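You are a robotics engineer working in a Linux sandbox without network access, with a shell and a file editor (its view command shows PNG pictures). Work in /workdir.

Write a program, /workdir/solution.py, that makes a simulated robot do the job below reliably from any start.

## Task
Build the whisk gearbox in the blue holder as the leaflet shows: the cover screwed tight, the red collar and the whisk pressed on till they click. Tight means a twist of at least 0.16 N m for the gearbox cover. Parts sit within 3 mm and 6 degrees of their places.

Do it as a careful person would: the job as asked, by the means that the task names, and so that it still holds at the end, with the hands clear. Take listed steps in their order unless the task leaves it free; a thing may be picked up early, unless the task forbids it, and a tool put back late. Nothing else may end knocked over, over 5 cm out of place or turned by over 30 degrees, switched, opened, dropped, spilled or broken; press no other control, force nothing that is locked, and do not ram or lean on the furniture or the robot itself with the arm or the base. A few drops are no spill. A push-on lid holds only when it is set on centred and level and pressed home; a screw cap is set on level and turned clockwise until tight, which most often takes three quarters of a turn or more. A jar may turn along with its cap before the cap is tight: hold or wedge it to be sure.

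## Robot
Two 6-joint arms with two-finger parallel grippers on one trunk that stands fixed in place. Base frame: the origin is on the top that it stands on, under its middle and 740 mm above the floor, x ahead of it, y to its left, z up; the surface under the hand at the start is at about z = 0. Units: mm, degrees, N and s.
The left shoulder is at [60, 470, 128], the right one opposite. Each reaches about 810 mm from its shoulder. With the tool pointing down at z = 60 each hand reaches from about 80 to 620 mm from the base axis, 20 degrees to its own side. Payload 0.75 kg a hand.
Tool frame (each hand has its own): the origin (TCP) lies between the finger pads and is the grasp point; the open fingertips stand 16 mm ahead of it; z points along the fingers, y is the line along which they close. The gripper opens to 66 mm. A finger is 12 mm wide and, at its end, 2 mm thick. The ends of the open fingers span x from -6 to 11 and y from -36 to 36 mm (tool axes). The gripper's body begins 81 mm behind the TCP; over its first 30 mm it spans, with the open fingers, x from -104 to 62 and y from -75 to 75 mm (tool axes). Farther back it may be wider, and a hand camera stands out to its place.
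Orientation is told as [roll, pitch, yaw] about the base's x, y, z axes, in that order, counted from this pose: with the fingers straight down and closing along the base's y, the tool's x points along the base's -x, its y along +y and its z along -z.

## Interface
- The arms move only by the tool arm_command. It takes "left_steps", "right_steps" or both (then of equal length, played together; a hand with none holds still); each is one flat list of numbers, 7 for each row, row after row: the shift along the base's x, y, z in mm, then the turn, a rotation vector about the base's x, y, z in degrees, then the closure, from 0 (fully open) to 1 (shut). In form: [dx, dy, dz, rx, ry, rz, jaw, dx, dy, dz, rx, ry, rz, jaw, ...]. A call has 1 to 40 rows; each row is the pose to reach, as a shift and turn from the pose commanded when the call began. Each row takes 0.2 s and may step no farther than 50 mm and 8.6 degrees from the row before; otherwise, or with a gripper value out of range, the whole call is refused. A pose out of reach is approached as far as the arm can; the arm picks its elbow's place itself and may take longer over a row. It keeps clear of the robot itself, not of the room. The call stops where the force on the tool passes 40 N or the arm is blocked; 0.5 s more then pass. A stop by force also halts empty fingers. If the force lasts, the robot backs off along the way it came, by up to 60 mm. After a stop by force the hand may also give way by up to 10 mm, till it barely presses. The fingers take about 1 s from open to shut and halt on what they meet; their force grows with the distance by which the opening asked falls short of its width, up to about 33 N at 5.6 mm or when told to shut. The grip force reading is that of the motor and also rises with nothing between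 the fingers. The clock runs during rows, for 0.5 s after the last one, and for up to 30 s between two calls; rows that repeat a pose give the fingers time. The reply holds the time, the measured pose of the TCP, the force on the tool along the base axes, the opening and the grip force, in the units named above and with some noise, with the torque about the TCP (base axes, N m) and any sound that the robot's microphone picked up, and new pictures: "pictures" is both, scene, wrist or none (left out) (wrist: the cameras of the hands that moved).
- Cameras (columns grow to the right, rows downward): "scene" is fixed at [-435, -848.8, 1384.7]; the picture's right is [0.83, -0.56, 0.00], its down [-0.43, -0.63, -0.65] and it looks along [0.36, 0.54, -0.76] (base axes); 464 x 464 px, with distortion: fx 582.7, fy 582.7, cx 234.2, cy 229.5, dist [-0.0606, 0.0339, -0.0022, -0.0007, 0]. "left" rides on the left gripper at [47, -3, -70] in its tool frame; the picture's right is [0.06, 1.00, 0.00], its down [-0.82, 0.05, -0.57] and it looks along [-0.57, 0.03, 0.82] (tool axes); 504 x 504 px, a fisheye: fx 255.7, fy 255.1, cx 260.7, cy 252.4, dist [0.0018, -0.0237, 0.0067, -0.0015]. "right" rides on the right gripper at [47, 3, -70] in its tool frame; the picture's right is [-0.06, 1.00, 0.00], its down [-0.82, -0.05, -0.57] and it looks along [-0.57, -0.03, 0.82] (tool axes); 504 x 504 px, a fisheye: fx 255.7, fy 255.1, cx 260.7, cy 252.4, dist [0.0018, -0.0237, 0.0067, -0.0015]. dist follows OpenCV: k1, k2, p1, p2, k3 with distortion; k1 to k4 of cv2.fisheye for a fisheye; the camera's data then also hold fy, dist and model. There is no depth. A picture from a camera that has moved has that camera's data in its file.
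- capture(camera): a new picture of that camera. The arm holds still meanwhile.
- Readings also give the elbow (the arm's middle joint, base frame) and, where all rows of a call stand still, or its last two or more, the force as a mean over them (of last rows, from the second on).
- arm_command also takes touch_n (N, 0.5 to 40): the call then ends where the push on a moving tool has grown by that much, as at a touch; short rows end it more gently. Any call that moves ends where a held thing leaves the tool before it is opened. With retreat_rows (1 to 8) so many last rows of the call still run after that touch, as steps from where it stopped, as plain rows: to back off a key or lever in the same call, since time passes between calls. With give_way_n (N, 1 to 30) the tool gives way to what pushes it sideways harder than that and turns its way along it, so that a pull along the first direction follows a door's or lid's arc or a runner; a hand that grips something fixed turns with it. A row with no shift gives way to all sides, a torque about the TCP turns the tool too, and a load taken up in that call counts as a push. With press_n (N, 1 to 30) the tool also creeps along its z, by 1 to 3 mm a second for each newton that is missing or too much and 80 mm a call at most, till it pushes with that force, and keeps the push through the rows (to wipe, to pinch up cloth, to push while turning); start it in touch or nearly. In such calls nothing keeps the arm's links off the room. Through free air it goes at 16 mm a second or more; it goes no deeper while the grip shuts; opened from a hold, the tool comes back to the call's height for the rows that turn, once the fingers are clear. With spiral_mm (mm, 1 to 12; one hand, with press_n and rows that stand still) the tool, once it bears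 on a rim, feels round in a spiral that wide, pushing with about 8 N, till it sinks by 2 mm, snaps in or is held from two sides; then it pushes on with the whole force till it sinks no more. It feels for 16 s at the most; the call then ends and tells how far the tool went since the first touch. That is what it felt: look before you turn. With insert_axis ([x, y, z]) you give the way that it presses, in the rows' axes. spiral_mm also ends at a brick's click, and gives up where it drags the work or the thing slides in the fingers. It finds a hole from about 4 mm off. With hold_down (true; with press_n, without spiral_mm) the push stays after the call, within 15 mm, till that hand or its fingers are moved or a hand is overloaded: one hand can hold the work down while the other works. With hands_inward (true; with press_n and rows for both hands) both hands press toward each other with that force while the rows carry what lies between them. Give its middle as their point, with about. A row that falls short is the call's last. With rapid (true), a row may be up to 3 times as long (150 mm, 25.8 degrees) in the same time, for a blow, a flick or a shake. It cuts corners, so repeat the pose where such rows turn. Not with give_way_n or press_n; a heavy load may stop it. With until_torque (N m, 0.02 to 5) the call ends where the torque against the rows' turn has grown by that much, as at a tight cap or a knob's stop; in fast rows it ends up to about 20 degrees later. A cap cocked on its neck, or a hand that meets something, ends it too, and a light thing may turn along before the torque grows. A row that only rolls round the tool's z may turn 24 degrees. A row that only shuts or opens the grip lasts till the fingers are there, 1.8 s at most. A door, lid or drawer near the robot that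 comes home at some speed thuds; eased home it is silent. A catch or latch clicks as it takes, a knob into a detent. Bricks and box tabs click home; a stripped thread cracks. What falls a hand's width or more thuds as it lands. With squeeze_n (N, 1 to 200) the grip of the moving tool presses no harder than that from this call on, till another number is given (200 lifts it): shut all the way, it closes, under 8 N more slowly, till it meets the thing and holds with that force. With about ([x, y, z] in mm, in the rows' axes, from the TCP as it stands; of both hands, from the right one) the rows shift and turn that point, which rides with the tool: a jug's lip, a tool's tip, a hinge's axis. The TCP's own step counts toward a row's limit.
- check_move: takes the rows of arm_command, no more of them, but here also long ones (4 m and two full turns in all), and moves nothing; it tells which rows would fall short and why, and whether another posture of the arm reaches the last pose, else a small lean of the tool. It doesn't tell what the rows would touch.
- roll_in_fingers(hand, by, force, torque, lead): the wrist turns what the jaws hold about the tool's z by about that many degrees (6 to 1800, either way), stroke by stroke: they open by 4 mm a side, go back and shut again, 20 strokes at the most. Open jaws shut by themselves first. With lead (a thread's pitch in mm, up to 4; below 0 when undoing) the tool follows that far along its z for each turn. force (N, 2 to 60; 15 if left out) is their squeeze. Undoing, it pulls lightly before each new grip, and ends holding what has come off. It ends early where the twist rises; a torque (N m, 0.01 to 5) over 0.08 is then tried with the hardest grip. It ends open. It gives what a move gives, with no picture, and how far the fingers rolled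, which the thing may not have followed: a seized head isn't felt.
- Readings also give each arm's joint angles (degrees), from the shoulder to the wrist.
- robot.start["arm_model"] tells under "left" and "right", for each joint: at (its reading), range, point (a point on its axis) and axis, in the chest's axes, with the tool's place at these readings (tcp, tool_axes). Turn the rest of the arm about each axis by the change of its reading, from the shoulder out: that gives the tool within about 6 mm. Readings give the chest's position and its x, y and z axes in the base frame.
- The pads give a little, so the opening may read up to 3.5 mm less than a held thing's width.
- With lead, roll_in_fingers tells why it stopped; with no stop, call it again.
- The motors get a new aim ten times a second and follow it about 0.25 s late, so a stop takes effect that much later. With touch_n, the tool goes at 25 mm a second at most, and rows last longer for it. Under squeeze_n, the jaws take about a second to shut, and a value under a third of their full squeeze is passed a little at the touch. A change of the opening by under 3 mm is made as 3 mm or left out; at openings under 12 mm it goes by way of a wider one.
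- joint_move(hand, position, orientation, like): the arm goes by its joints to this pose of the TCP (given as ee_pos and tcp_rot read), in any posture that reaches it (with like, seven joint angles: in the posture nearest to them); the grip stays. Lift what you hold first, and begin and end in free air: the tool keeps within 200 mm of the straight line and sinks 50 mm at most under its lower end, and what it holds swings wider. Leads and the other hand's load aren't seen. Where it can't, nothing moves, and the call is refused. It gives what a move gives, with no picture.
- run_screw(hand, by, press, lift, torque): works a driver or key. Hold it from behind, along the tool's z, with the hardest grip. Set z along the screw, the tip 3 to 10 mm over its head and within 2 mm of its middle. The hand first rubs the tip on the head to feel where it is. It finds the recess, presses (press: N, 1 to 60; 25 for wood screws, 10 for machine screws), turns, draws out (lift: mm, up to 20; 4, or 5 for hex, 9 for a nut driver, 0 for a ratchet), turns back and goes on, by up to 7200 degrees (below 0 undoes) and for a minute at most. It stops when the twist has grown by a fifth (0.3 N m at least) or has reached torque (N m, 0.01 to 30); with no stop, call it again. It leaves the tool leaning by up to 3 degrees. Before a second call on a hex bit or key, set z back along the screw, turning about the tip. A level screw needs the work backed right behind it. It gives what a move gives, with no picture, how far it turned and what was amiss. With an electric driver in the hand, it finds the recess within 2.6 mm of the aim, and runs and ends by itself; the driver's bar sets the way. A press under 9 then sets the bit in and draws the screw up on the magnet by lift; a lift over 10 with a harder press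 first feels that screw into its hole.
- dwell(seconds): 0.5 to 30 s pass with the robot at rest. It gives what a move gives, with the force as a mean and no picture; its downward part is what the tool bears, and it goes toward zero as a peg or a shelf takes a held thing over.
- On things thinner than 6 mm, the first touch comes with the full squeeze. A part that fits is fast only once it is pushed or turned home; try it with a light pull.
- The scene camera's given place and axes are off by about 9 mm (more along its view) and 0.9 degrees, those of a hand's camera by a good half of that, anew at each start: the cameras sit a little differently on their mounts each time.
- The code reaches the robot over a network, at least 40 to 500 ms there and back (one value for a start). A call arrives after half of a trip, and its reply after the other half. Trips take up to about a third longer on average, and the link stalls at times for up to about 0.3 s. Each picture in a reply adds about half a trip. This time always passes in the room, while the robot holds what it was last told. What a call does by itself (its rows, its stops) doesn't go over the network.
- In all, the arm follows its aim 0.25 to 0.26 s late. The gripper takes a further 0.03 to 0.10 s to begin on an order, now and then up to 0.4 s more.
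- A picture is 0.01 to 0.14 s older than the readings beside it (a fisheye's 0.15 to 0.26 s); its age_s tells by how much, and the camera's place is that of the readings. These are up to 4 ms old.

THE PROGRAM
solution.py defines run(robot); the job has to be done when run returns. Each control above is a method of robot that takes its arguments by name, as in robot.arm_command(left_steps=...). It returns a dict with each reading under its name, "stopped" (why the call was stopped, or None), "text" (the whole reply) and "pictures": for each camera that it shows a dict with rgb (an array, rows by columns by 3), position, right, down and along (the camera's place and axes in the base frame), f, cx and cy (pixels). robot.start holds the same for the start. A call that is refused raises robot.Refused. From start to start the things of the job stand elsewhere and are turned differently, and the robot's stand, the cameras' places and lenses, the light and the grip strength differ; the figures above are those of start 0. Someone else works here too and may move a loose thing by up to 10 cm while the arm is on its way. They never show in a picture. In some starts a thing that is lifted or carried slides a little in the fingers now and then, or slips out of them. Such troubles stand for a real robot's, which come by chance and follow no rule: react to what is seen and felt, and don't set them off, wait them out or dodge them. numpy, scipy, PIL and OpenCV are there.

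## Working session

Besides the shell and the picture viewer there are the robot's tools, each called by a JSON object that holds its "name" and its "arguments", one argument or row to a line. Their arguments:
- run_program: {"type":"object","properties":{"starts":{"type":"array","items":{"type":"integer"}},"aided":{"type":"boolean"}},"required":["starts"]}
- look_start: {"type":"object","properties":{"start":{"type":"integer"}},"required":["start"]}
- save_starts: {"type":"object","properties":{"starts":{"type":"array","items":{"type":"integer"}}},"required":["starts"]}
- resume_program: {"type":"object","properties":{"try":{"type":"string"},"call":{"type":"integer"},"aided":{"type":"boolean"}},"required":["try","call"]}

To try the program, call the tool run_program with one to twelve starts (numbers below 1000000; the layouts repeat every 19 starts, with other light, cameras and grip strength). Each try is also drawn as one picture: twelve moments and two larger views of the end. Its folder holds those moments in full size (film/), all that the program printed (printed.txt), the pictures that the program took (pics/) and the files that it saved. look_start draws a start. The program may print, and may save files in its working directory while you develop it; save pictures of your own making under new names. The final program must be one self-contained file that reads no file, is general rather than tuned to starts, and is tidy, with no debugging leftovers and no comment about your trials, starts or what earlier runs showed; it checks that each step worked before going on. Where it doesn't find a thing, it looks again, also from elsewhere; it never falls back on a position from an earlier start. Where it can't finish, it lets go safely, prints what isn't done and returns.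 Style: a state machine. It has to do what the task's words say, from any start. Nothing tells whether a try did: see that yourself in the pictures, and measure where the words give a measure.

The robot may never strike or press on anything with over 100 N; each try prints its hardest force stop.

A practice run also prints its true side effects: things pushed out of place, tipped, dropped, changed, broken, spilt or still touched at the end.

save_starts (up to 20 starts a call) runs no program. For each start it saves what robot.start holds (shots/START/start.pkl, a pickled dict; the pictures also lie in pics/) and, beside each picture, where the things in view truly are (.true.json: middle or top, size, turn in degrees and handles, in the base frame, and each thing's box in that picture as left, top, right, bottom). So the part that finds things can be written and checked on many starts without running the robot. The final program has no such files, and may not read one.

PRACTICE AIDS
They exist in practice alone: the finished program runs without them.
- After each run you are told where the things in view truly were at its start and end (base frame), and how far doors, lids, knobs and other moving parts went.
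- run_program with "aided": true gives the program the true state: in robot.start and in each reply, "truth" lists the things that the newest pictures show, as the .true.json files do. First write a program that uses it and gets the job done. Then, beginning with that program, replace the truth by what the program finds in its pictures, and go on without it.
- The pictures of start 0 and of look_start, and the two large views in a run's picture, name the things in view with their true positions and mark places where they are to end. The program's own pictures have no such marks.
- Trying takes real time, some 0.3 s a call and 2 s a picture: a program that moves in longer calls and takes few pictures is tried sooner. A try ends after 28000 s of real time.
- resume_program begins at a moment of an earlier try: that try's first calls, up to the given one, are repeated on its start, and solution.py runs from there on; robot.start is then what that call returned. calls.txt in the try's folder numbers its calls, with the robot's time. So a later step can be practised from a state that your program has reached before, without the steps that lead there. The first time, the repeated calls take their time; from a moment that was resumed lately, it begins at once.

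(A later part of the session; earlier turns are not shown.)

View /workdir/v/a.png

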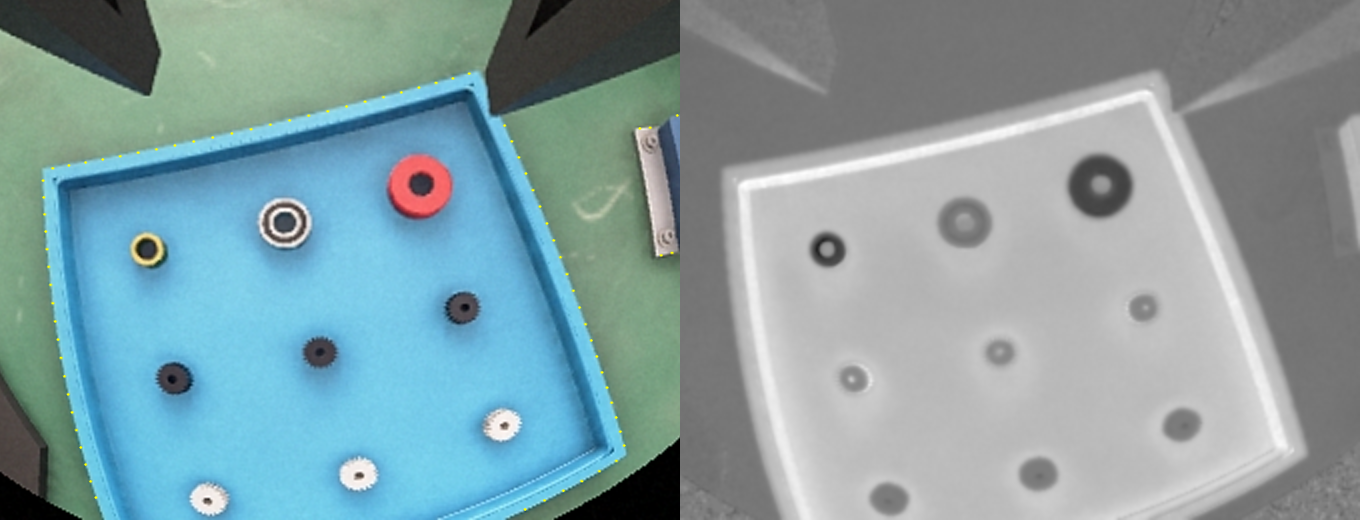

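```bash
cd /workdir; ls; wc -l src/*.py dev/*.py; cat dev/build.sh
```

```text
__pycache__
dev
pics
runs
shots
solution.py
src
start0
v
  135 src/10_geometry.py
  157 src/20_camera.py
  182 src/30_calibration.py
  109 src/40_arm.py
   92 src/50_parts.py
   73 dev/ba.py
   32 dev/ba2.py
   44 dev/ba3.py
   32 dev/base.py
   32 dev/cam.py
   18 dev/e1.py
   33 dev/e2.py
   26 dev/e3.py
   45 dev/e4.py
   35 dev/e5.py
    5 dev/ed.py
   45 dev/edges.py
   36 dev/fing.py
   28 dev/hook.py
   33 dev/kin.py
   29 dev/load.py
   26 dev/model.py
   20 dev/plot.py
   37 dev/replay.py
   14 dev/sheet.py
   29 dev/t_cal.py
   28 dev/t_dim.py
   13 dev/t_dim2.py
    9 dev/t_mot.py
   21 dev/t_mot2.py
   13 dev/t_mot3.py
   78 dev/x1.py
   24 dev/x2.py
 1533 total
#!/bin/bash
# build.sh [extra dev files...] : src/*.py + hooks + extras -> solution.py
cd /workdir; python - "$@" <<'PY'
import sys,glob
parts=[open(f).read().strip('\n') for f in sorted(glob.glob('src/*.py'))]
if len(sys.argv)>1: parts+=[open('dev/'+f+'.py').read().strip('\n') for f in ['hook']+sys.argv[1:]]
open('solution.py','w').write('\n\n\n'.join(parts)+'\n')
PY
python -m py_compile solution.py && wc -l solution.py
```

```bash
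cd /workdir; cat src/10_geometry.py src/20_camera.py
```

```text
"""Builds the whisk gearbox in the blue holder, in the order of the leaflet.

The arms' readings are some millimetres and degrees off, so every picture of a hand camera is
also used to calibrate that arm against the fingers, the holder and the trays. Lengths are in
mm and angles in degrees.
"""
import copy

import cv2
import numpy as np

RAD = np.pi / 180
X, Y, Z = np.eye(3)


def turn(vector):
    """The rotation matrix of a rotation vector."""
    return cv2.Rodrigues(np.asarray(vector, float) * RAD)[0]


def turn_vector(matrix):
    return cv2.Rodrigues(np.ascontiguousarray(matrix))[0].ravel() / RAD


def tool_axes(yaw, pitch=0.0, roll=0.0):
    """The tool's axes for an orientation as the robot tells it."""
    return turn(yaw * Z) @ turn(pitch * Y) @ turn(roll * X) @ np.diag([-1.0, 1.0, -1.0])


def unit(vector):
    return vector / (np.linalg.norm(vector, axis=-1, keepdims=True) + 1e-12)


def length(vector):
    return np.linalg.norm(vector, axis=-1)


def dot(a, b):
    return (a * b).sum(-1)


def wrap(angle, period=360.0):
    return (angle + period / 2) % period - period / 2


def heading(vector):
    return np.arctan2(vector[..., 1], vector[..., 0]) / RAD


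def towards(angle):
    """The level unit vector of a heading."""
    angle = np.asarray(angle, float) * RAD
    return np.stack([np.cos(angle), np.sin(angle), 0 * angle], -1)


def turn_onto(a, b):
    """The least rotation that takes unit vector a to unit vector b."""
    axis = np.cross(a, b)
    return turn(unit(axis) * np.arctan2(length(axis), a @ b) / RAD)


class Pose:
    """A place p with axes R; calling it carries points from its own frame to the outer one."""

    def __init__(self, p, axes=None):
        self.p = np.array(p, float)
        self.R = np.eye(3) if axes is None else axes

    def __call__(self, points):
        return np.asarray(points, float) @ self.R.T + self.p

    def __matmul__(self, other):
        return Pose(self(other.p), self.R @ other.R)

    def __add__(self, shift):
        return Pose(self.p + shift, self.R)

    def inverse(self):
        return Pose(-self.R.T @ self.p, self.R.T)

    def gap(self, other):
        """Shift and rotation vector from this pose to the other."""
        return np.r_[other.p - self.p, turn_vector(other.R @ self.R.T)]

    def moved(self, gap):
        return Pose(self.p + gap[:3], turn(gap[3:]) @ self.R)

    def at_height(self, z):
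        return Pose([self.p[0], self.p[1], z], self.R)


class Chain:
    """Kinematics of one arm."""

    JOINTS = [0, 1, 3, 4, 5, 6]

    def __init__(self, start, side):
        model = start['arm_model'][side]
        chest = Pose(start['chest position'], np.array(start['chest axes']).T)
        self.zero = np.array(model['at'])[self.JOINTS]
        self.limits = np.array(model['range'])[self.JOINTS]
        self.points = chest(np.array(model['point'])[self.JOINTS])
        self.axes = unit(np.array(model['axis'])[self.JOINTS] @ chest.R.T)
        self.tool = chest @ Pose(model['tcp'], turn(turn_vector(np.array(model['tool_axes']).T)))
        self.shoulder = self.points[1]

    def links(self, joints):
        """The tool's pose, and a point on each joint's axis with that axis."""
        rotation, shift, points, axes = np.eye(3), np.zeros(3), [], []
        for point, axis, angle in zip(self.points, self.axes, joints - self.zero):
            points.append(rotation @ point + shift)
            axes.append(rotation @ axis)
            rotation = rotation @ turn(axis * angle)
            shift = points[-1] - rotation @ point
        return Pose(shift, rotation) @ self.tool, np.array(points), np.array(axes)

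    def forward(self, joints):
        return self.links(joints)[0]

    def solve(self, goal, seed):
        """The joint angles nearest to the seed that reach the goal, or None."""
        joints = np.array(seed, float)
        for _ in range(30):
            pose, points, axes = self.links(joints)
            error = pose.gap(goal)
            if np.abs(error).max() < 0.01:
                return joints
            slope = np.vstack([np.cross(axes, pose.p - points).T * RAD, axes.T])
            step = np.linalg.solve(slope.T @ slope + 1e-4 * np.eye(6), slope.T @ error)
            joints += step * min(1.0, 25 / np.abs(step).max())
        return None

    def margin(self, joints):
        """How far the nearest joint is from its end."""
        return min((joints - self.limits[:, 0]).min(), (self.limits[:, 1] - joints).min())
# ---------------------------------------------------------------- pictures and edges

BRIGHT = np.array([1.0, 1.0, 1.0]) / 3
RED = np.array([1.0, -0.5, -0.5])
GREEN = np.array([-0.5, 1.0, -0.5])
BLUE = np.array([-0.5, -0.5, 1.0])
ANY = np.zeros(3)

# Corners of a finger's outline in the tool frame, y counted from half the opening.
FINGER_OUTLINE = np.array([[14.79, 15.85, -15], [9.21, 0.16, 16], [-1.02, -0.04, 15.23], [-21.27, 5.72, -40]])
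FINGER_ROOT = np.array([[-29, 7, -62], [-29, 70, -62], [30, 70, -55], [21, 33, -45]])


class Edges:
    """Points on edges, each with its tangent and the colour by which its left side stands out."""

    def __init__(self, points, tangents, colour):
        self.points, self.tangents = points, tangents
        self.colour = np.broadcast_to(colour, points.shape)

    @staticmethod
    def circle(radius, z, colour, count=48, centre=(0.0, 0.0)):
        angles = (np.arange(count) + 0.5) * 360 / count
        return Edges(radius * towards(angles) + [centre[0], centre[1], z], towards(angles + 90), colour)

    @staticmethod
    def line(start, end, colour, count, trim=0.0):
        start, end = np.array(start, float), np.array(end, float)
        along = unit(end - start)
        steps = np.linspace(trim, length(end - start) - trim, count)
        return Edges(start + steps[:, None] * along, np.tile(along, (count, 1)), colour)

    @staticmethod
    def rectangle(half_x, half_y, z, colour, count, trim):
        corners = np.array([[1, -1, 1], [1, 1, 1], [-1, 1, 1], [-1, -1, 1]]) * [half_x, half_y, z]
        return Edges.join(*(Edges.line(corners[k - 1], corners[k], colour, count, trim) for k in range(4)))

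    @staticmethod
    def join(*many):
        return Edges(*(np.vstack([getattr(e, name) for e in many]) for name in ('points', 'tangents', 'colour')))

    def __getitem__(self, chosen):
        return Edges(self.points[chosen], self.tangents[chosen], self.colour[chosen])

    def __len__(self):
        return len(self.points)

    def placed(self, pose):
        return Edges(pose(self.points), self.tangents @ pose.R.T, self.colour)

    def wall_seen(self, eye):
        """The sine of the angle under which the wall below each edge point is seen; below 0 it is hidden."""
        return dot(np.cross(self.tangents, Z), unit(eye - self.points))


def behind_cylinder(points, eye, centre, radius, top):
    """Which points an upright cylinder hides from the eye."""
    way = eye - points
    flat, offset = way[:, :2], points[:, :2] - centre[:2]
    limit = np.clip((top - points[:, 2]) / np.maximum(way[:, 2], 1e-6), 0, 1)
    nearest = np.clip(-dot(offset, flat) / (dot(flat, flat) + 1e-9), 0, limit)
    return (length(offset + flat * nearest[:, None]) < radius) & (limit > 0)


def tint(rgb):
    """Colour without its brightness: each channel's logarithm less their mean."""
    logarithm = np.log(rgb.astype(np.float32) + 8)
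    return logarithm - logarithm.mean(-1, keepdims=True)


class View:
    """One picture of a hand camera, with the camera's pose as far as it is known."""

    def __init__(self, picture, pose):
        self.pose = pose
        self.rgb = picture['rgb']
        self.smooth = cv2.GaussianBlur(self.rgb.astype(np.float32), (0, 0), 0.6)
        self.focal = np.array([picture['f'], picture['fy']])
        self.centre = np.array([picture['cx'], picture['cy']])
        self.lens = np.r_[picture['dist'][::-1], 1.0]
        rows, columns = np.mgrid[:self.rgb.shape[0], :self.rgb.shape[1]]
        inside = np.hypot(columns - self.centre[0], rows - self.centre[1]) < 1.07 * self.focal[0]
        inside &= rows < self.centre[1] + 0.72 * self.focal[1]
        self.clear = cv2.erode(inside.astype(np.uint8), np.ones((5, 5)), borderValue=0)

    def project(self, points):
        local = (points - self.pose.p) @ self.pose.R
        radius = length(local[..., :2]) + 1e-9
        angle = np.minimum(np.arctan2(radius, local[..., 2]), 1.4)
        scale = angle * np.polyval(self.lens, angle ** 2) / radius
        return local[..., :2] * scale[..., None] * self.focal + self.centre

    def rays(self, pixels):
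        offset = (np.asarray(pixels, float) - self.centre) / self.focal
        angle = radius = length(offset) + 1e-9
        for _ in range(8):
            angle = radius / np.polyval(self.lens, angle ** 2)
        local = np.concatenate([offset * (np.sin(angle) / radius)[..., None], np.cos(angle)[..., None]], -1)
        return local @ self.pose.R.T

    def blurred(self, blur):
        other = copy.copy(self)
        other.smooth = cv2.GaussianBlur(self.rgb.astype(np.float32), (0, 0), blur)
        return other

    def tinted(self):
        """This view with light and shade taken out."""
        other = copy.copy(self)
        other.smooth = tint(self.smooth) * 100
        return other

    def cover(self, points, margin=4):
        """Marks the hull of these points as blocking the view."""
        hull = cv2.convexHull(np.round(self.project(points)).astype(np.int32))
        cv2.fillConvexPoly(self.clear, hull, 0)
        cv2.polylines(self.clear, [hull], True, 0, 2 * margin)

    def is_clear(self, pixels):
        index = np.clip(np.round(pixels).astype(int), 0, np.array(self.clear.shape[::-1]) - 1)
        return self.clear[index[..., 1], index[..., 0]] > 0

    def colours(self, pixels):
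        pixels = pixels.astype(np.float32)
        return cv2.remap(self.smooth, pixels[..., 0], pixels[..., 1], cv2.INTER_LINEAR,
                         borderMode=cv2.BORDER_REPLICATE)

    def match(self, edges, reach, least=8.0):
        """Seeks each edge point across its edge, up to reach pixels away.

        Gives the distance to what was found in pixels, how fast the projected point crosses the edge
        as it moves in space, and which points were found.
        """
        pixels = self.project(edges.points)
        along = unit(self.project(edges.points + 0.05 * edges.tangents) - pixels)
        across = along[:, ::-1] * [-1, 1]
        steps = np.arange(-reach - 1.5, reach + 1.51, 0.5)
        track = pixels[:, None] + steps[:, None] * across[:, None]
        profile = sum(self.colours(track + side * along[:, None]) for side in (-1, 0, 1)) / 3
        change, steps = profile[:, :-4] - profile[:, 4:], steps[2:-2]
        strength = np.where(edges.colour.any(1)[:, None], dot(change, edges.colour[:, None]), length(change) / 1.7)
        peaks = (strength[:, 1:-1] >= strength[:, :-2]) & (strength[:, 1:-1] > strength[:, 2:])
        score = np.where(peaks, strength[:, 1:-1] * np.exp(-0.5 * (steps[1:-1] / reach) ** 2), 0)
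        best = score.argmax(1) + 1
        before, peak, after = (strength[np.arange(len(best)), best + k] for k in (-1, 0, 1))
        distance = steps[best] + 0.25 * (before - after) / np.minimum(before - 2 * peak + after, -1e-6)
        slope = np.stack([dot(self.project(edges.points + 0.05 * axis) - pixels, across) for axis in (X, Y, Z)], 1)
        found = (score.max(1) > 0) & (peak > least)
        return np.where(found, distance, 0.0), slope / 0.05, found

    def visible(self, edges):
        return edges[self.is_clear(self.project(edges.points))]


def edge_weights(distance, found, reach):
    """Weights of edge matches: wary while the search is wide, and deaf to outliers."""
    noise = max(0.5, reach / 4)
    return found / noise ** 2 / (1 + (distance / noise) ** 2)
```

```bash
cd /workdir; cat src/30_calibration.py src/40_arm.py
```

```text
# ---------------------------------------------------------------- fixtures and calibration

class Fixture:
    """A thing that stays in its place and whose edges show where a camera is."""

    def __init__(self, belief):
        self.belief = belief
        self.slot = belief.allot([100.0, 100.0, 100.0])
        self.known = False

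    @property
    def pose(self):
        x, y, yaw = self.belief.mean[self.slot]
        return Pose([x, y, 0], turn(yaw * Z))

    @property
    def yaw(self):
        return self.belief.mean[self.slot][2]

    def put(self, place, yaw):
        self.belief.reset(self.slot, [place[0], place[1], yaw], [15.0, 15.0, 5.0])
        self.known = True


class Tray(Fixture):
    FLOOR, RIM = 4.0, 17.0

    def __init__(self, belief, half, colour):
        super().__init__(belief)
        self.half = np.array(half)
        self.rim = Edges.rectangle(*half, self.RIM, colour, 24, 6)

    def edges(self, eye):
        rim = self.rim.placed(self.pose)
        return rim[(rim.wall_seen(eye) < 0) & (length(rim.points - eye) < 420)]


class Holder(Fixture):
    """The blue block on its plate, with the gear base and what has been built on it."""

    BLOCK, PLATE = np.array([38.1, 45.95, 20.0]), np.array([37.5, 61.45, 6.0])
    DRUM_RADIUS, DRUM_TOP = 25.65, 36.0

    def __init__(self, belief):
        super().__init__(belief)
        self.block = Edges.rectangle(*self.BLOCK, BLUE, 16, 7)
        plate = Edges.rectangle(*self.PLATE, RED + BRIGHT, 16, 3)
        self.plate = plate[np.abs(plate.points[:, 1]) > self.BLOCK[1] + 3]
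        drum = Edges.circle(self.DRUM_RADIUS, self.DRUM_TOP, -BLUE - BRIGHT)
        self.drum = drum[np.abs(wrap(heading(drum.points), 120)) > 22]
        self.ring = Edges.circle(29.0, 26.5, -BLUE, 40)
        self.built = []

    def edges(self, eye):
        eye = self.pose.inverse()(eye)
        plate = self.plate[self.plate.wall_seen(eye) < 0.15]
        past_block = plate.points + (eye - plate.points) * (self.BLOCK[2] - self.PLATE[2]) / (eye[2] - self.PLATE[2])
        plate = plate[np.abs(past_block[:, 1]) > self.BLOCK[1] + 2]
        edges = Edges.join(self.block[self.block.wall_seen(eye) < 0.01], plate)
        edges = edges[~behind_cylinder(edges.points, eye, np.zeros(3), 30.5, 27.0)]
        edges = edges[~behind_cylinder(edges.points, eye, np.zeros(3), self.DRUM_RADIUS + 1.5, self.DRUM_TOP + 3)]
        edges = Edges.join(edges, self.drum[self.drum.wall_seen(eye) < -0.15])
        for radius, top in self.built:
            edges = edges[~behind_cylinder(edges.points, eye, np.zeros(3), radius + 1.5, top)]
        return edges.placed(self.pose)


class Belief:
    """A Gaussian estimate of the arms' errors, the cameras' mounts and the fixtures' places."""

    def __init__(self):
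        self.mean, self.spread = np.zeros(0), np.zeros((0, 0))

    def allot(self, deviations):
        slot = slice(len(self.mean), len(self.mean) + len(deviations))
        self.mean = np.pad(self.mean, (0, len(deviations)))
        self.spread = np.pad(self.spread, (0, len(deviations)))
        self.reset(slot, 0.0, deviations)
        return slot

    def reset(self, slot, mean, deviations):
        self.fade(slot, 0.0, deviations)
        self.mean[slot] = mean

    def fade(self, slot, kept, deviations):
        """Lets these values drift back towards zero, keeping a share of what was known."""
        self.mean[slot] *= kept
        self.spread[slot, :] *= kept
        self.spread[:, slot] *= kept
        self.spread[slot, slot] += np.diag(np.square(deviations)) * (1 - kept ** 2)

    def update(self, measure, reaches):
        """Takes in one picture; measure(reach) gives slopes, distances and weights at the present mean."""
        start, knowledge = self.mean.copy(), np.linalg.inv(self.spread)
        for reach in reaches:
            slope, distance, weight = measure(reach)
            total = knowledge + slope.T @ (slope * weight[:, None])
            self.mean += np.linalg.solve(total, slope.T @ (weight * distance) - knowledge @ (self.mean - start))
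        self.spread = np.linalg.inv(total)


class Eye:
    """An arm's hand camera, and what its pictures have told about that arm's errors."""

    WANDER = np.array([0.08, 0.2, 0.2, 0.25, 0.25, 0.2])

    def __init__(self, belief, chain, picture, tool):
        self.belief, self.chain = belief, chain
        self.offset = belief.allot([2.5] * 6)
        self.wander = belief.allot(self.WANDER)
        self.mount = belief.allot([6.0] * 3 + [0.5] * 3)
        axes = np.array([picture['right'], picture['down'], picture['along']]).T
        self.told_mount = tool.inverse() @ Pose(picture['position'], turn(turn_vector(axes)))
        self.last_joints = np.zeros(6)

    def memory(self, joints):
        """The share of the error seen in the last picture that still holds at these joint angles."""
        return np.exp(-length(joints - self.last_joints) / 60)

    def bias(self, joints):
        """True joint angles less read ones."""
        return self.belief.mean[self.offset] + self.memory(joints) * self.belief.mean[self.wander]

    def in_tool(self):
        return self.told_mount.moved(self.belief.mean[self.mount])

    def fit_fingers(self, picture, opening, reaches):
        """Finds the camera's place on the hand from the outline of the empty fingers."""
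        view, outline = View(picture, self.in_tool()), []
        for side in (1, -1):
            corners = ((FINGER_OUTLINE + opening / 2 * Y) * [1, side, 1])
            for start, end, count in zip(corners, corners[1:], (14, 5, 20)):
                ends = (start, end)[::side]
                outline.append(Edges.line(*ends, -BRIGHT, count, 0.1 * length(end - start)))
        outline = Edges.join(*outline)

        def measure(reach):
            view.pose = self.in_tool()
            distance, slope, found = view.match(outline, reach, 15)
            slopes = np.zeros((len(outline), len(self.belief.mean)))
            slopes[:, self.mount] = -np.hstack([slope, np.cross(outline.points - view.pose.p, slope) * RAD])
            return slopes, distance, edge_weights(distance, found, reach)

        self.belief.update(measure, reaches)

    def see(self, picture, joints, opening, fixtures, reaches, load=None):
        """Fits the fixtures in a picture and gives it as a view; load is a hull of points in the tool frame."""
        self.belief.fade(self.wander, 0.95 * self.memory(joints), self.WANDER)
        self.last_joints = joints
        view = View(picture, self.in_tool())
        finger = np.vstack([FINGER_OUTLINE, FINGER_ROOT]) + opening / 2 * Y
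        finger = np.linspace(finger, np.roll(finger, 1, 0), 5).reshape(-1, 3)
        for side in (1, -1):
            view.cover(finger * [1, side, 1])
        free = view.clear.copy()
        if load is not None:
            view.cover(load)
        view.matched = dict.fromkeys(fixtures, 0)

        def measure(reach):
            tool, points, axes = self.chain.links(joints + self.bias(joints))
            view.pose = tool @ self.in_tool()
            by_joint = np.vstack([np.cross(axes, view.pose.p - points).T * RAD, axes.T])
            rows = [(np.zeros((0, len(self.belief.mean))), np.zeros(0), np.zeros(0))]
            for fixture in fixtures:
                edges = view.visible(fixture.edges(view.pose.p))
                if len(edges) < 14:
                    continue
                distance, slope, found = (view.tinted() if reach > 3 else view).match(edges, reach)
                by_camera = -np.hstack([slope, np.cross(edges.points - view.pose.p, slope) * RAD])
                slopes = np.zeros((len(edges), len(self.belief.mean)))
                slopes[:, self.offset] = slopes[:, self.wander] = by_camera @ by_joint
                slopes[:, self.mount] = by_camera @ np.kron(np.eye(2), tool.R)
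                slopes[:, fixture.slot] = np.c_[slope[:, :2], np.cross(edges.points - fixture.pose.p, slope)[:, 2] * RAD]
                rows.append((slopes, distance, edge_weights(distance, found, reach)))
                view.matched[fixture] = (int((found & (np.abs(distance) < 1)).sum()), len(edges))
            return tuple(np.concatenate(column) for column in zip(*rows))

        self.belief.update(measure, reaches)
        view.tool = self.chain.forward(joints + self.bias(joints))
        view.pose, view.clear = view.tool @ self.in_tool(), free
        return view
# ---------------------------------------------------------------- arms

class Trouble(Exception):
    """A step did not work out; it may be tried again."""


class Arm:
    """Moves one hand to true poses, allowing for the arm's errors and its joints' friction."""

    FULL_OPENING, MOST_ROWS = 66.0, 40

    def __init__(self, robot, side, belief, fixtures):
        self.robot, self.side, self.fixtures = robot, side, fixtures
        self.chain = Chain(robot.start, side)
        self.lead = np.zeros(6)
        self.asked_opening = self.FULL_OPENING
        self.load = None
        self.read(robot.start)
        self.eye = Eye(belief, self.chain, robot.start['pictures'][side], self.chain.forward(self.joints))

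    def read(self, reply):
        self.reply = reply
        told = Pose(self.reading('ee_pos'), tool_axes(*self.reading('tcp_rot')[::-1]))
        rounded = self.reading('joint angles')[Chain.JOINTS]
        exact = self.chain.solve(told, rounded)
        self.joints = exact if exact is not None and np.abs(exact - rounded).max() < 0.5 else rounded
        self.opening = float(self.reading('opening'))

    def reading(self, name):
        return np.array(self.reply[f'{self.side}_{name}'], float)

    @property
    def true_joints(self):
        return self.joints + self.eye.bias(self.joints)

    @property
    def tool(self):
        return self.chain.forward(self.true_joints)

    def play(self, pose):
        """How far each joint's aim must lead it before friction lets it move."""
        return np.array([0.14, 0.0017 * length((pose.p - self.chain.shoulder)[:2]), 0.37, 0.17, 0.18, 0.12])

    def line(self, goal, pace, start=None):
        """Poses along the straight way to the goal, at most pace mm apart."""
        start = start or self.tool
        gap = start.gap(goal)
        count = int(np.ceil(max(length(gap[:3]) / pace, length(gap[3:]) / 5, 1)))
        return [start.moved(gap * k / count) for k in range(1, count + 1)]

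    def rows(self, poses):
        """The rows that take the tool through these poses, and the joints' aims in each."""
        joints, lead, true = self.joints, self.lead, self.true_joints
        origin, rows, aims = self.chain.forward(joints + lead), [], []
        for pose in poses:
            true = self.chain.solve(pose, true)
            if true is None:
                raise Trouble('a place is out of reach')
            following = true - self.eye.bias(true - self.eye.bias(joints))
            play = self.play(pose)
            lead = np.clip(lead + 12 * (following - joints), -play, play)
            joints = following
            aims.append(joints + lead)
            rows.append([*origin.gap(self.chain.forward(aims[-1])), 1 - self.asked_opening / self.FULL_OPENING])
        return np.array(rows), aims

    def steps(self, rows):
        return {f'{self.side}_steps': [float(value) for value in np.ravel(rows)]}

    def follow(self, poses, look=False, rest=1, **options):
        """Plays the poses, one a row; tells why it stopped, if it did."""
        while len(poses) + rest > self.MOST_ROWS:
            stopped = self.follow(poses[:30], rest=0, **options)
            if stopped:
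                return stopped
            poses = poses[30:]
        rows, aims = self.rows(poses + poses[-1:] * (rest + look))
        self.read(self.robot.arm_command(**self.steps(rows), pictures='wrist' if look else 'none', **options))
        play = self.play(poses[-1])
        self.lead = np.clip(aims[-1] - self.joints, -play, play)
        return self.reply['stopped']

    def move(self, goal, pace=30.0, **options):
        return self.follow(self.line(goal, pace), **options)

    def settle(self, goal, tolerance, pace=4.0):
        """Moves to the goal and corrects till it is within the tolerance along the tool's axes."""
        for _ in range(6):
            if self.move(goal, pace):
                raise Trouble('the hand met something')
            if (np.abs((goal.p - self.tool.p) @ goal.R) < tolerance).all():
                return

    def stand(self, rows=3, look=False, **options):
        """A call whose rows stand still."""
        row = [0, 0, 0, 0, 0, 0, 1 - self.asked_opening / self.FULL_OPENING]
        self.read(self.robot.arm_command(**self.steps([row] * rows), pictures='wrist' if look else 'none', **options))

    def set_opening(self, opening, **options):
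        """Works the fingers while the hand stands still."""
        self.asked_opening = opening
        self.stand(**options)

    def look(self, reaches=(10, 6, 4, 3, 2, 2)):
        """The hand camera's view from where the arm stands."""
        pictures = self.reply.get('pictures') or self.robot.capture(camera=self.side)['pictures']
        self.reply = dict(self.reply, pictures=None)
        known = [fixture for fixture in self.fixtures if fixture.known]
        return self.eye.see(pictures[self.side], self.joints, self.opening, known, reaches, self.load)
```

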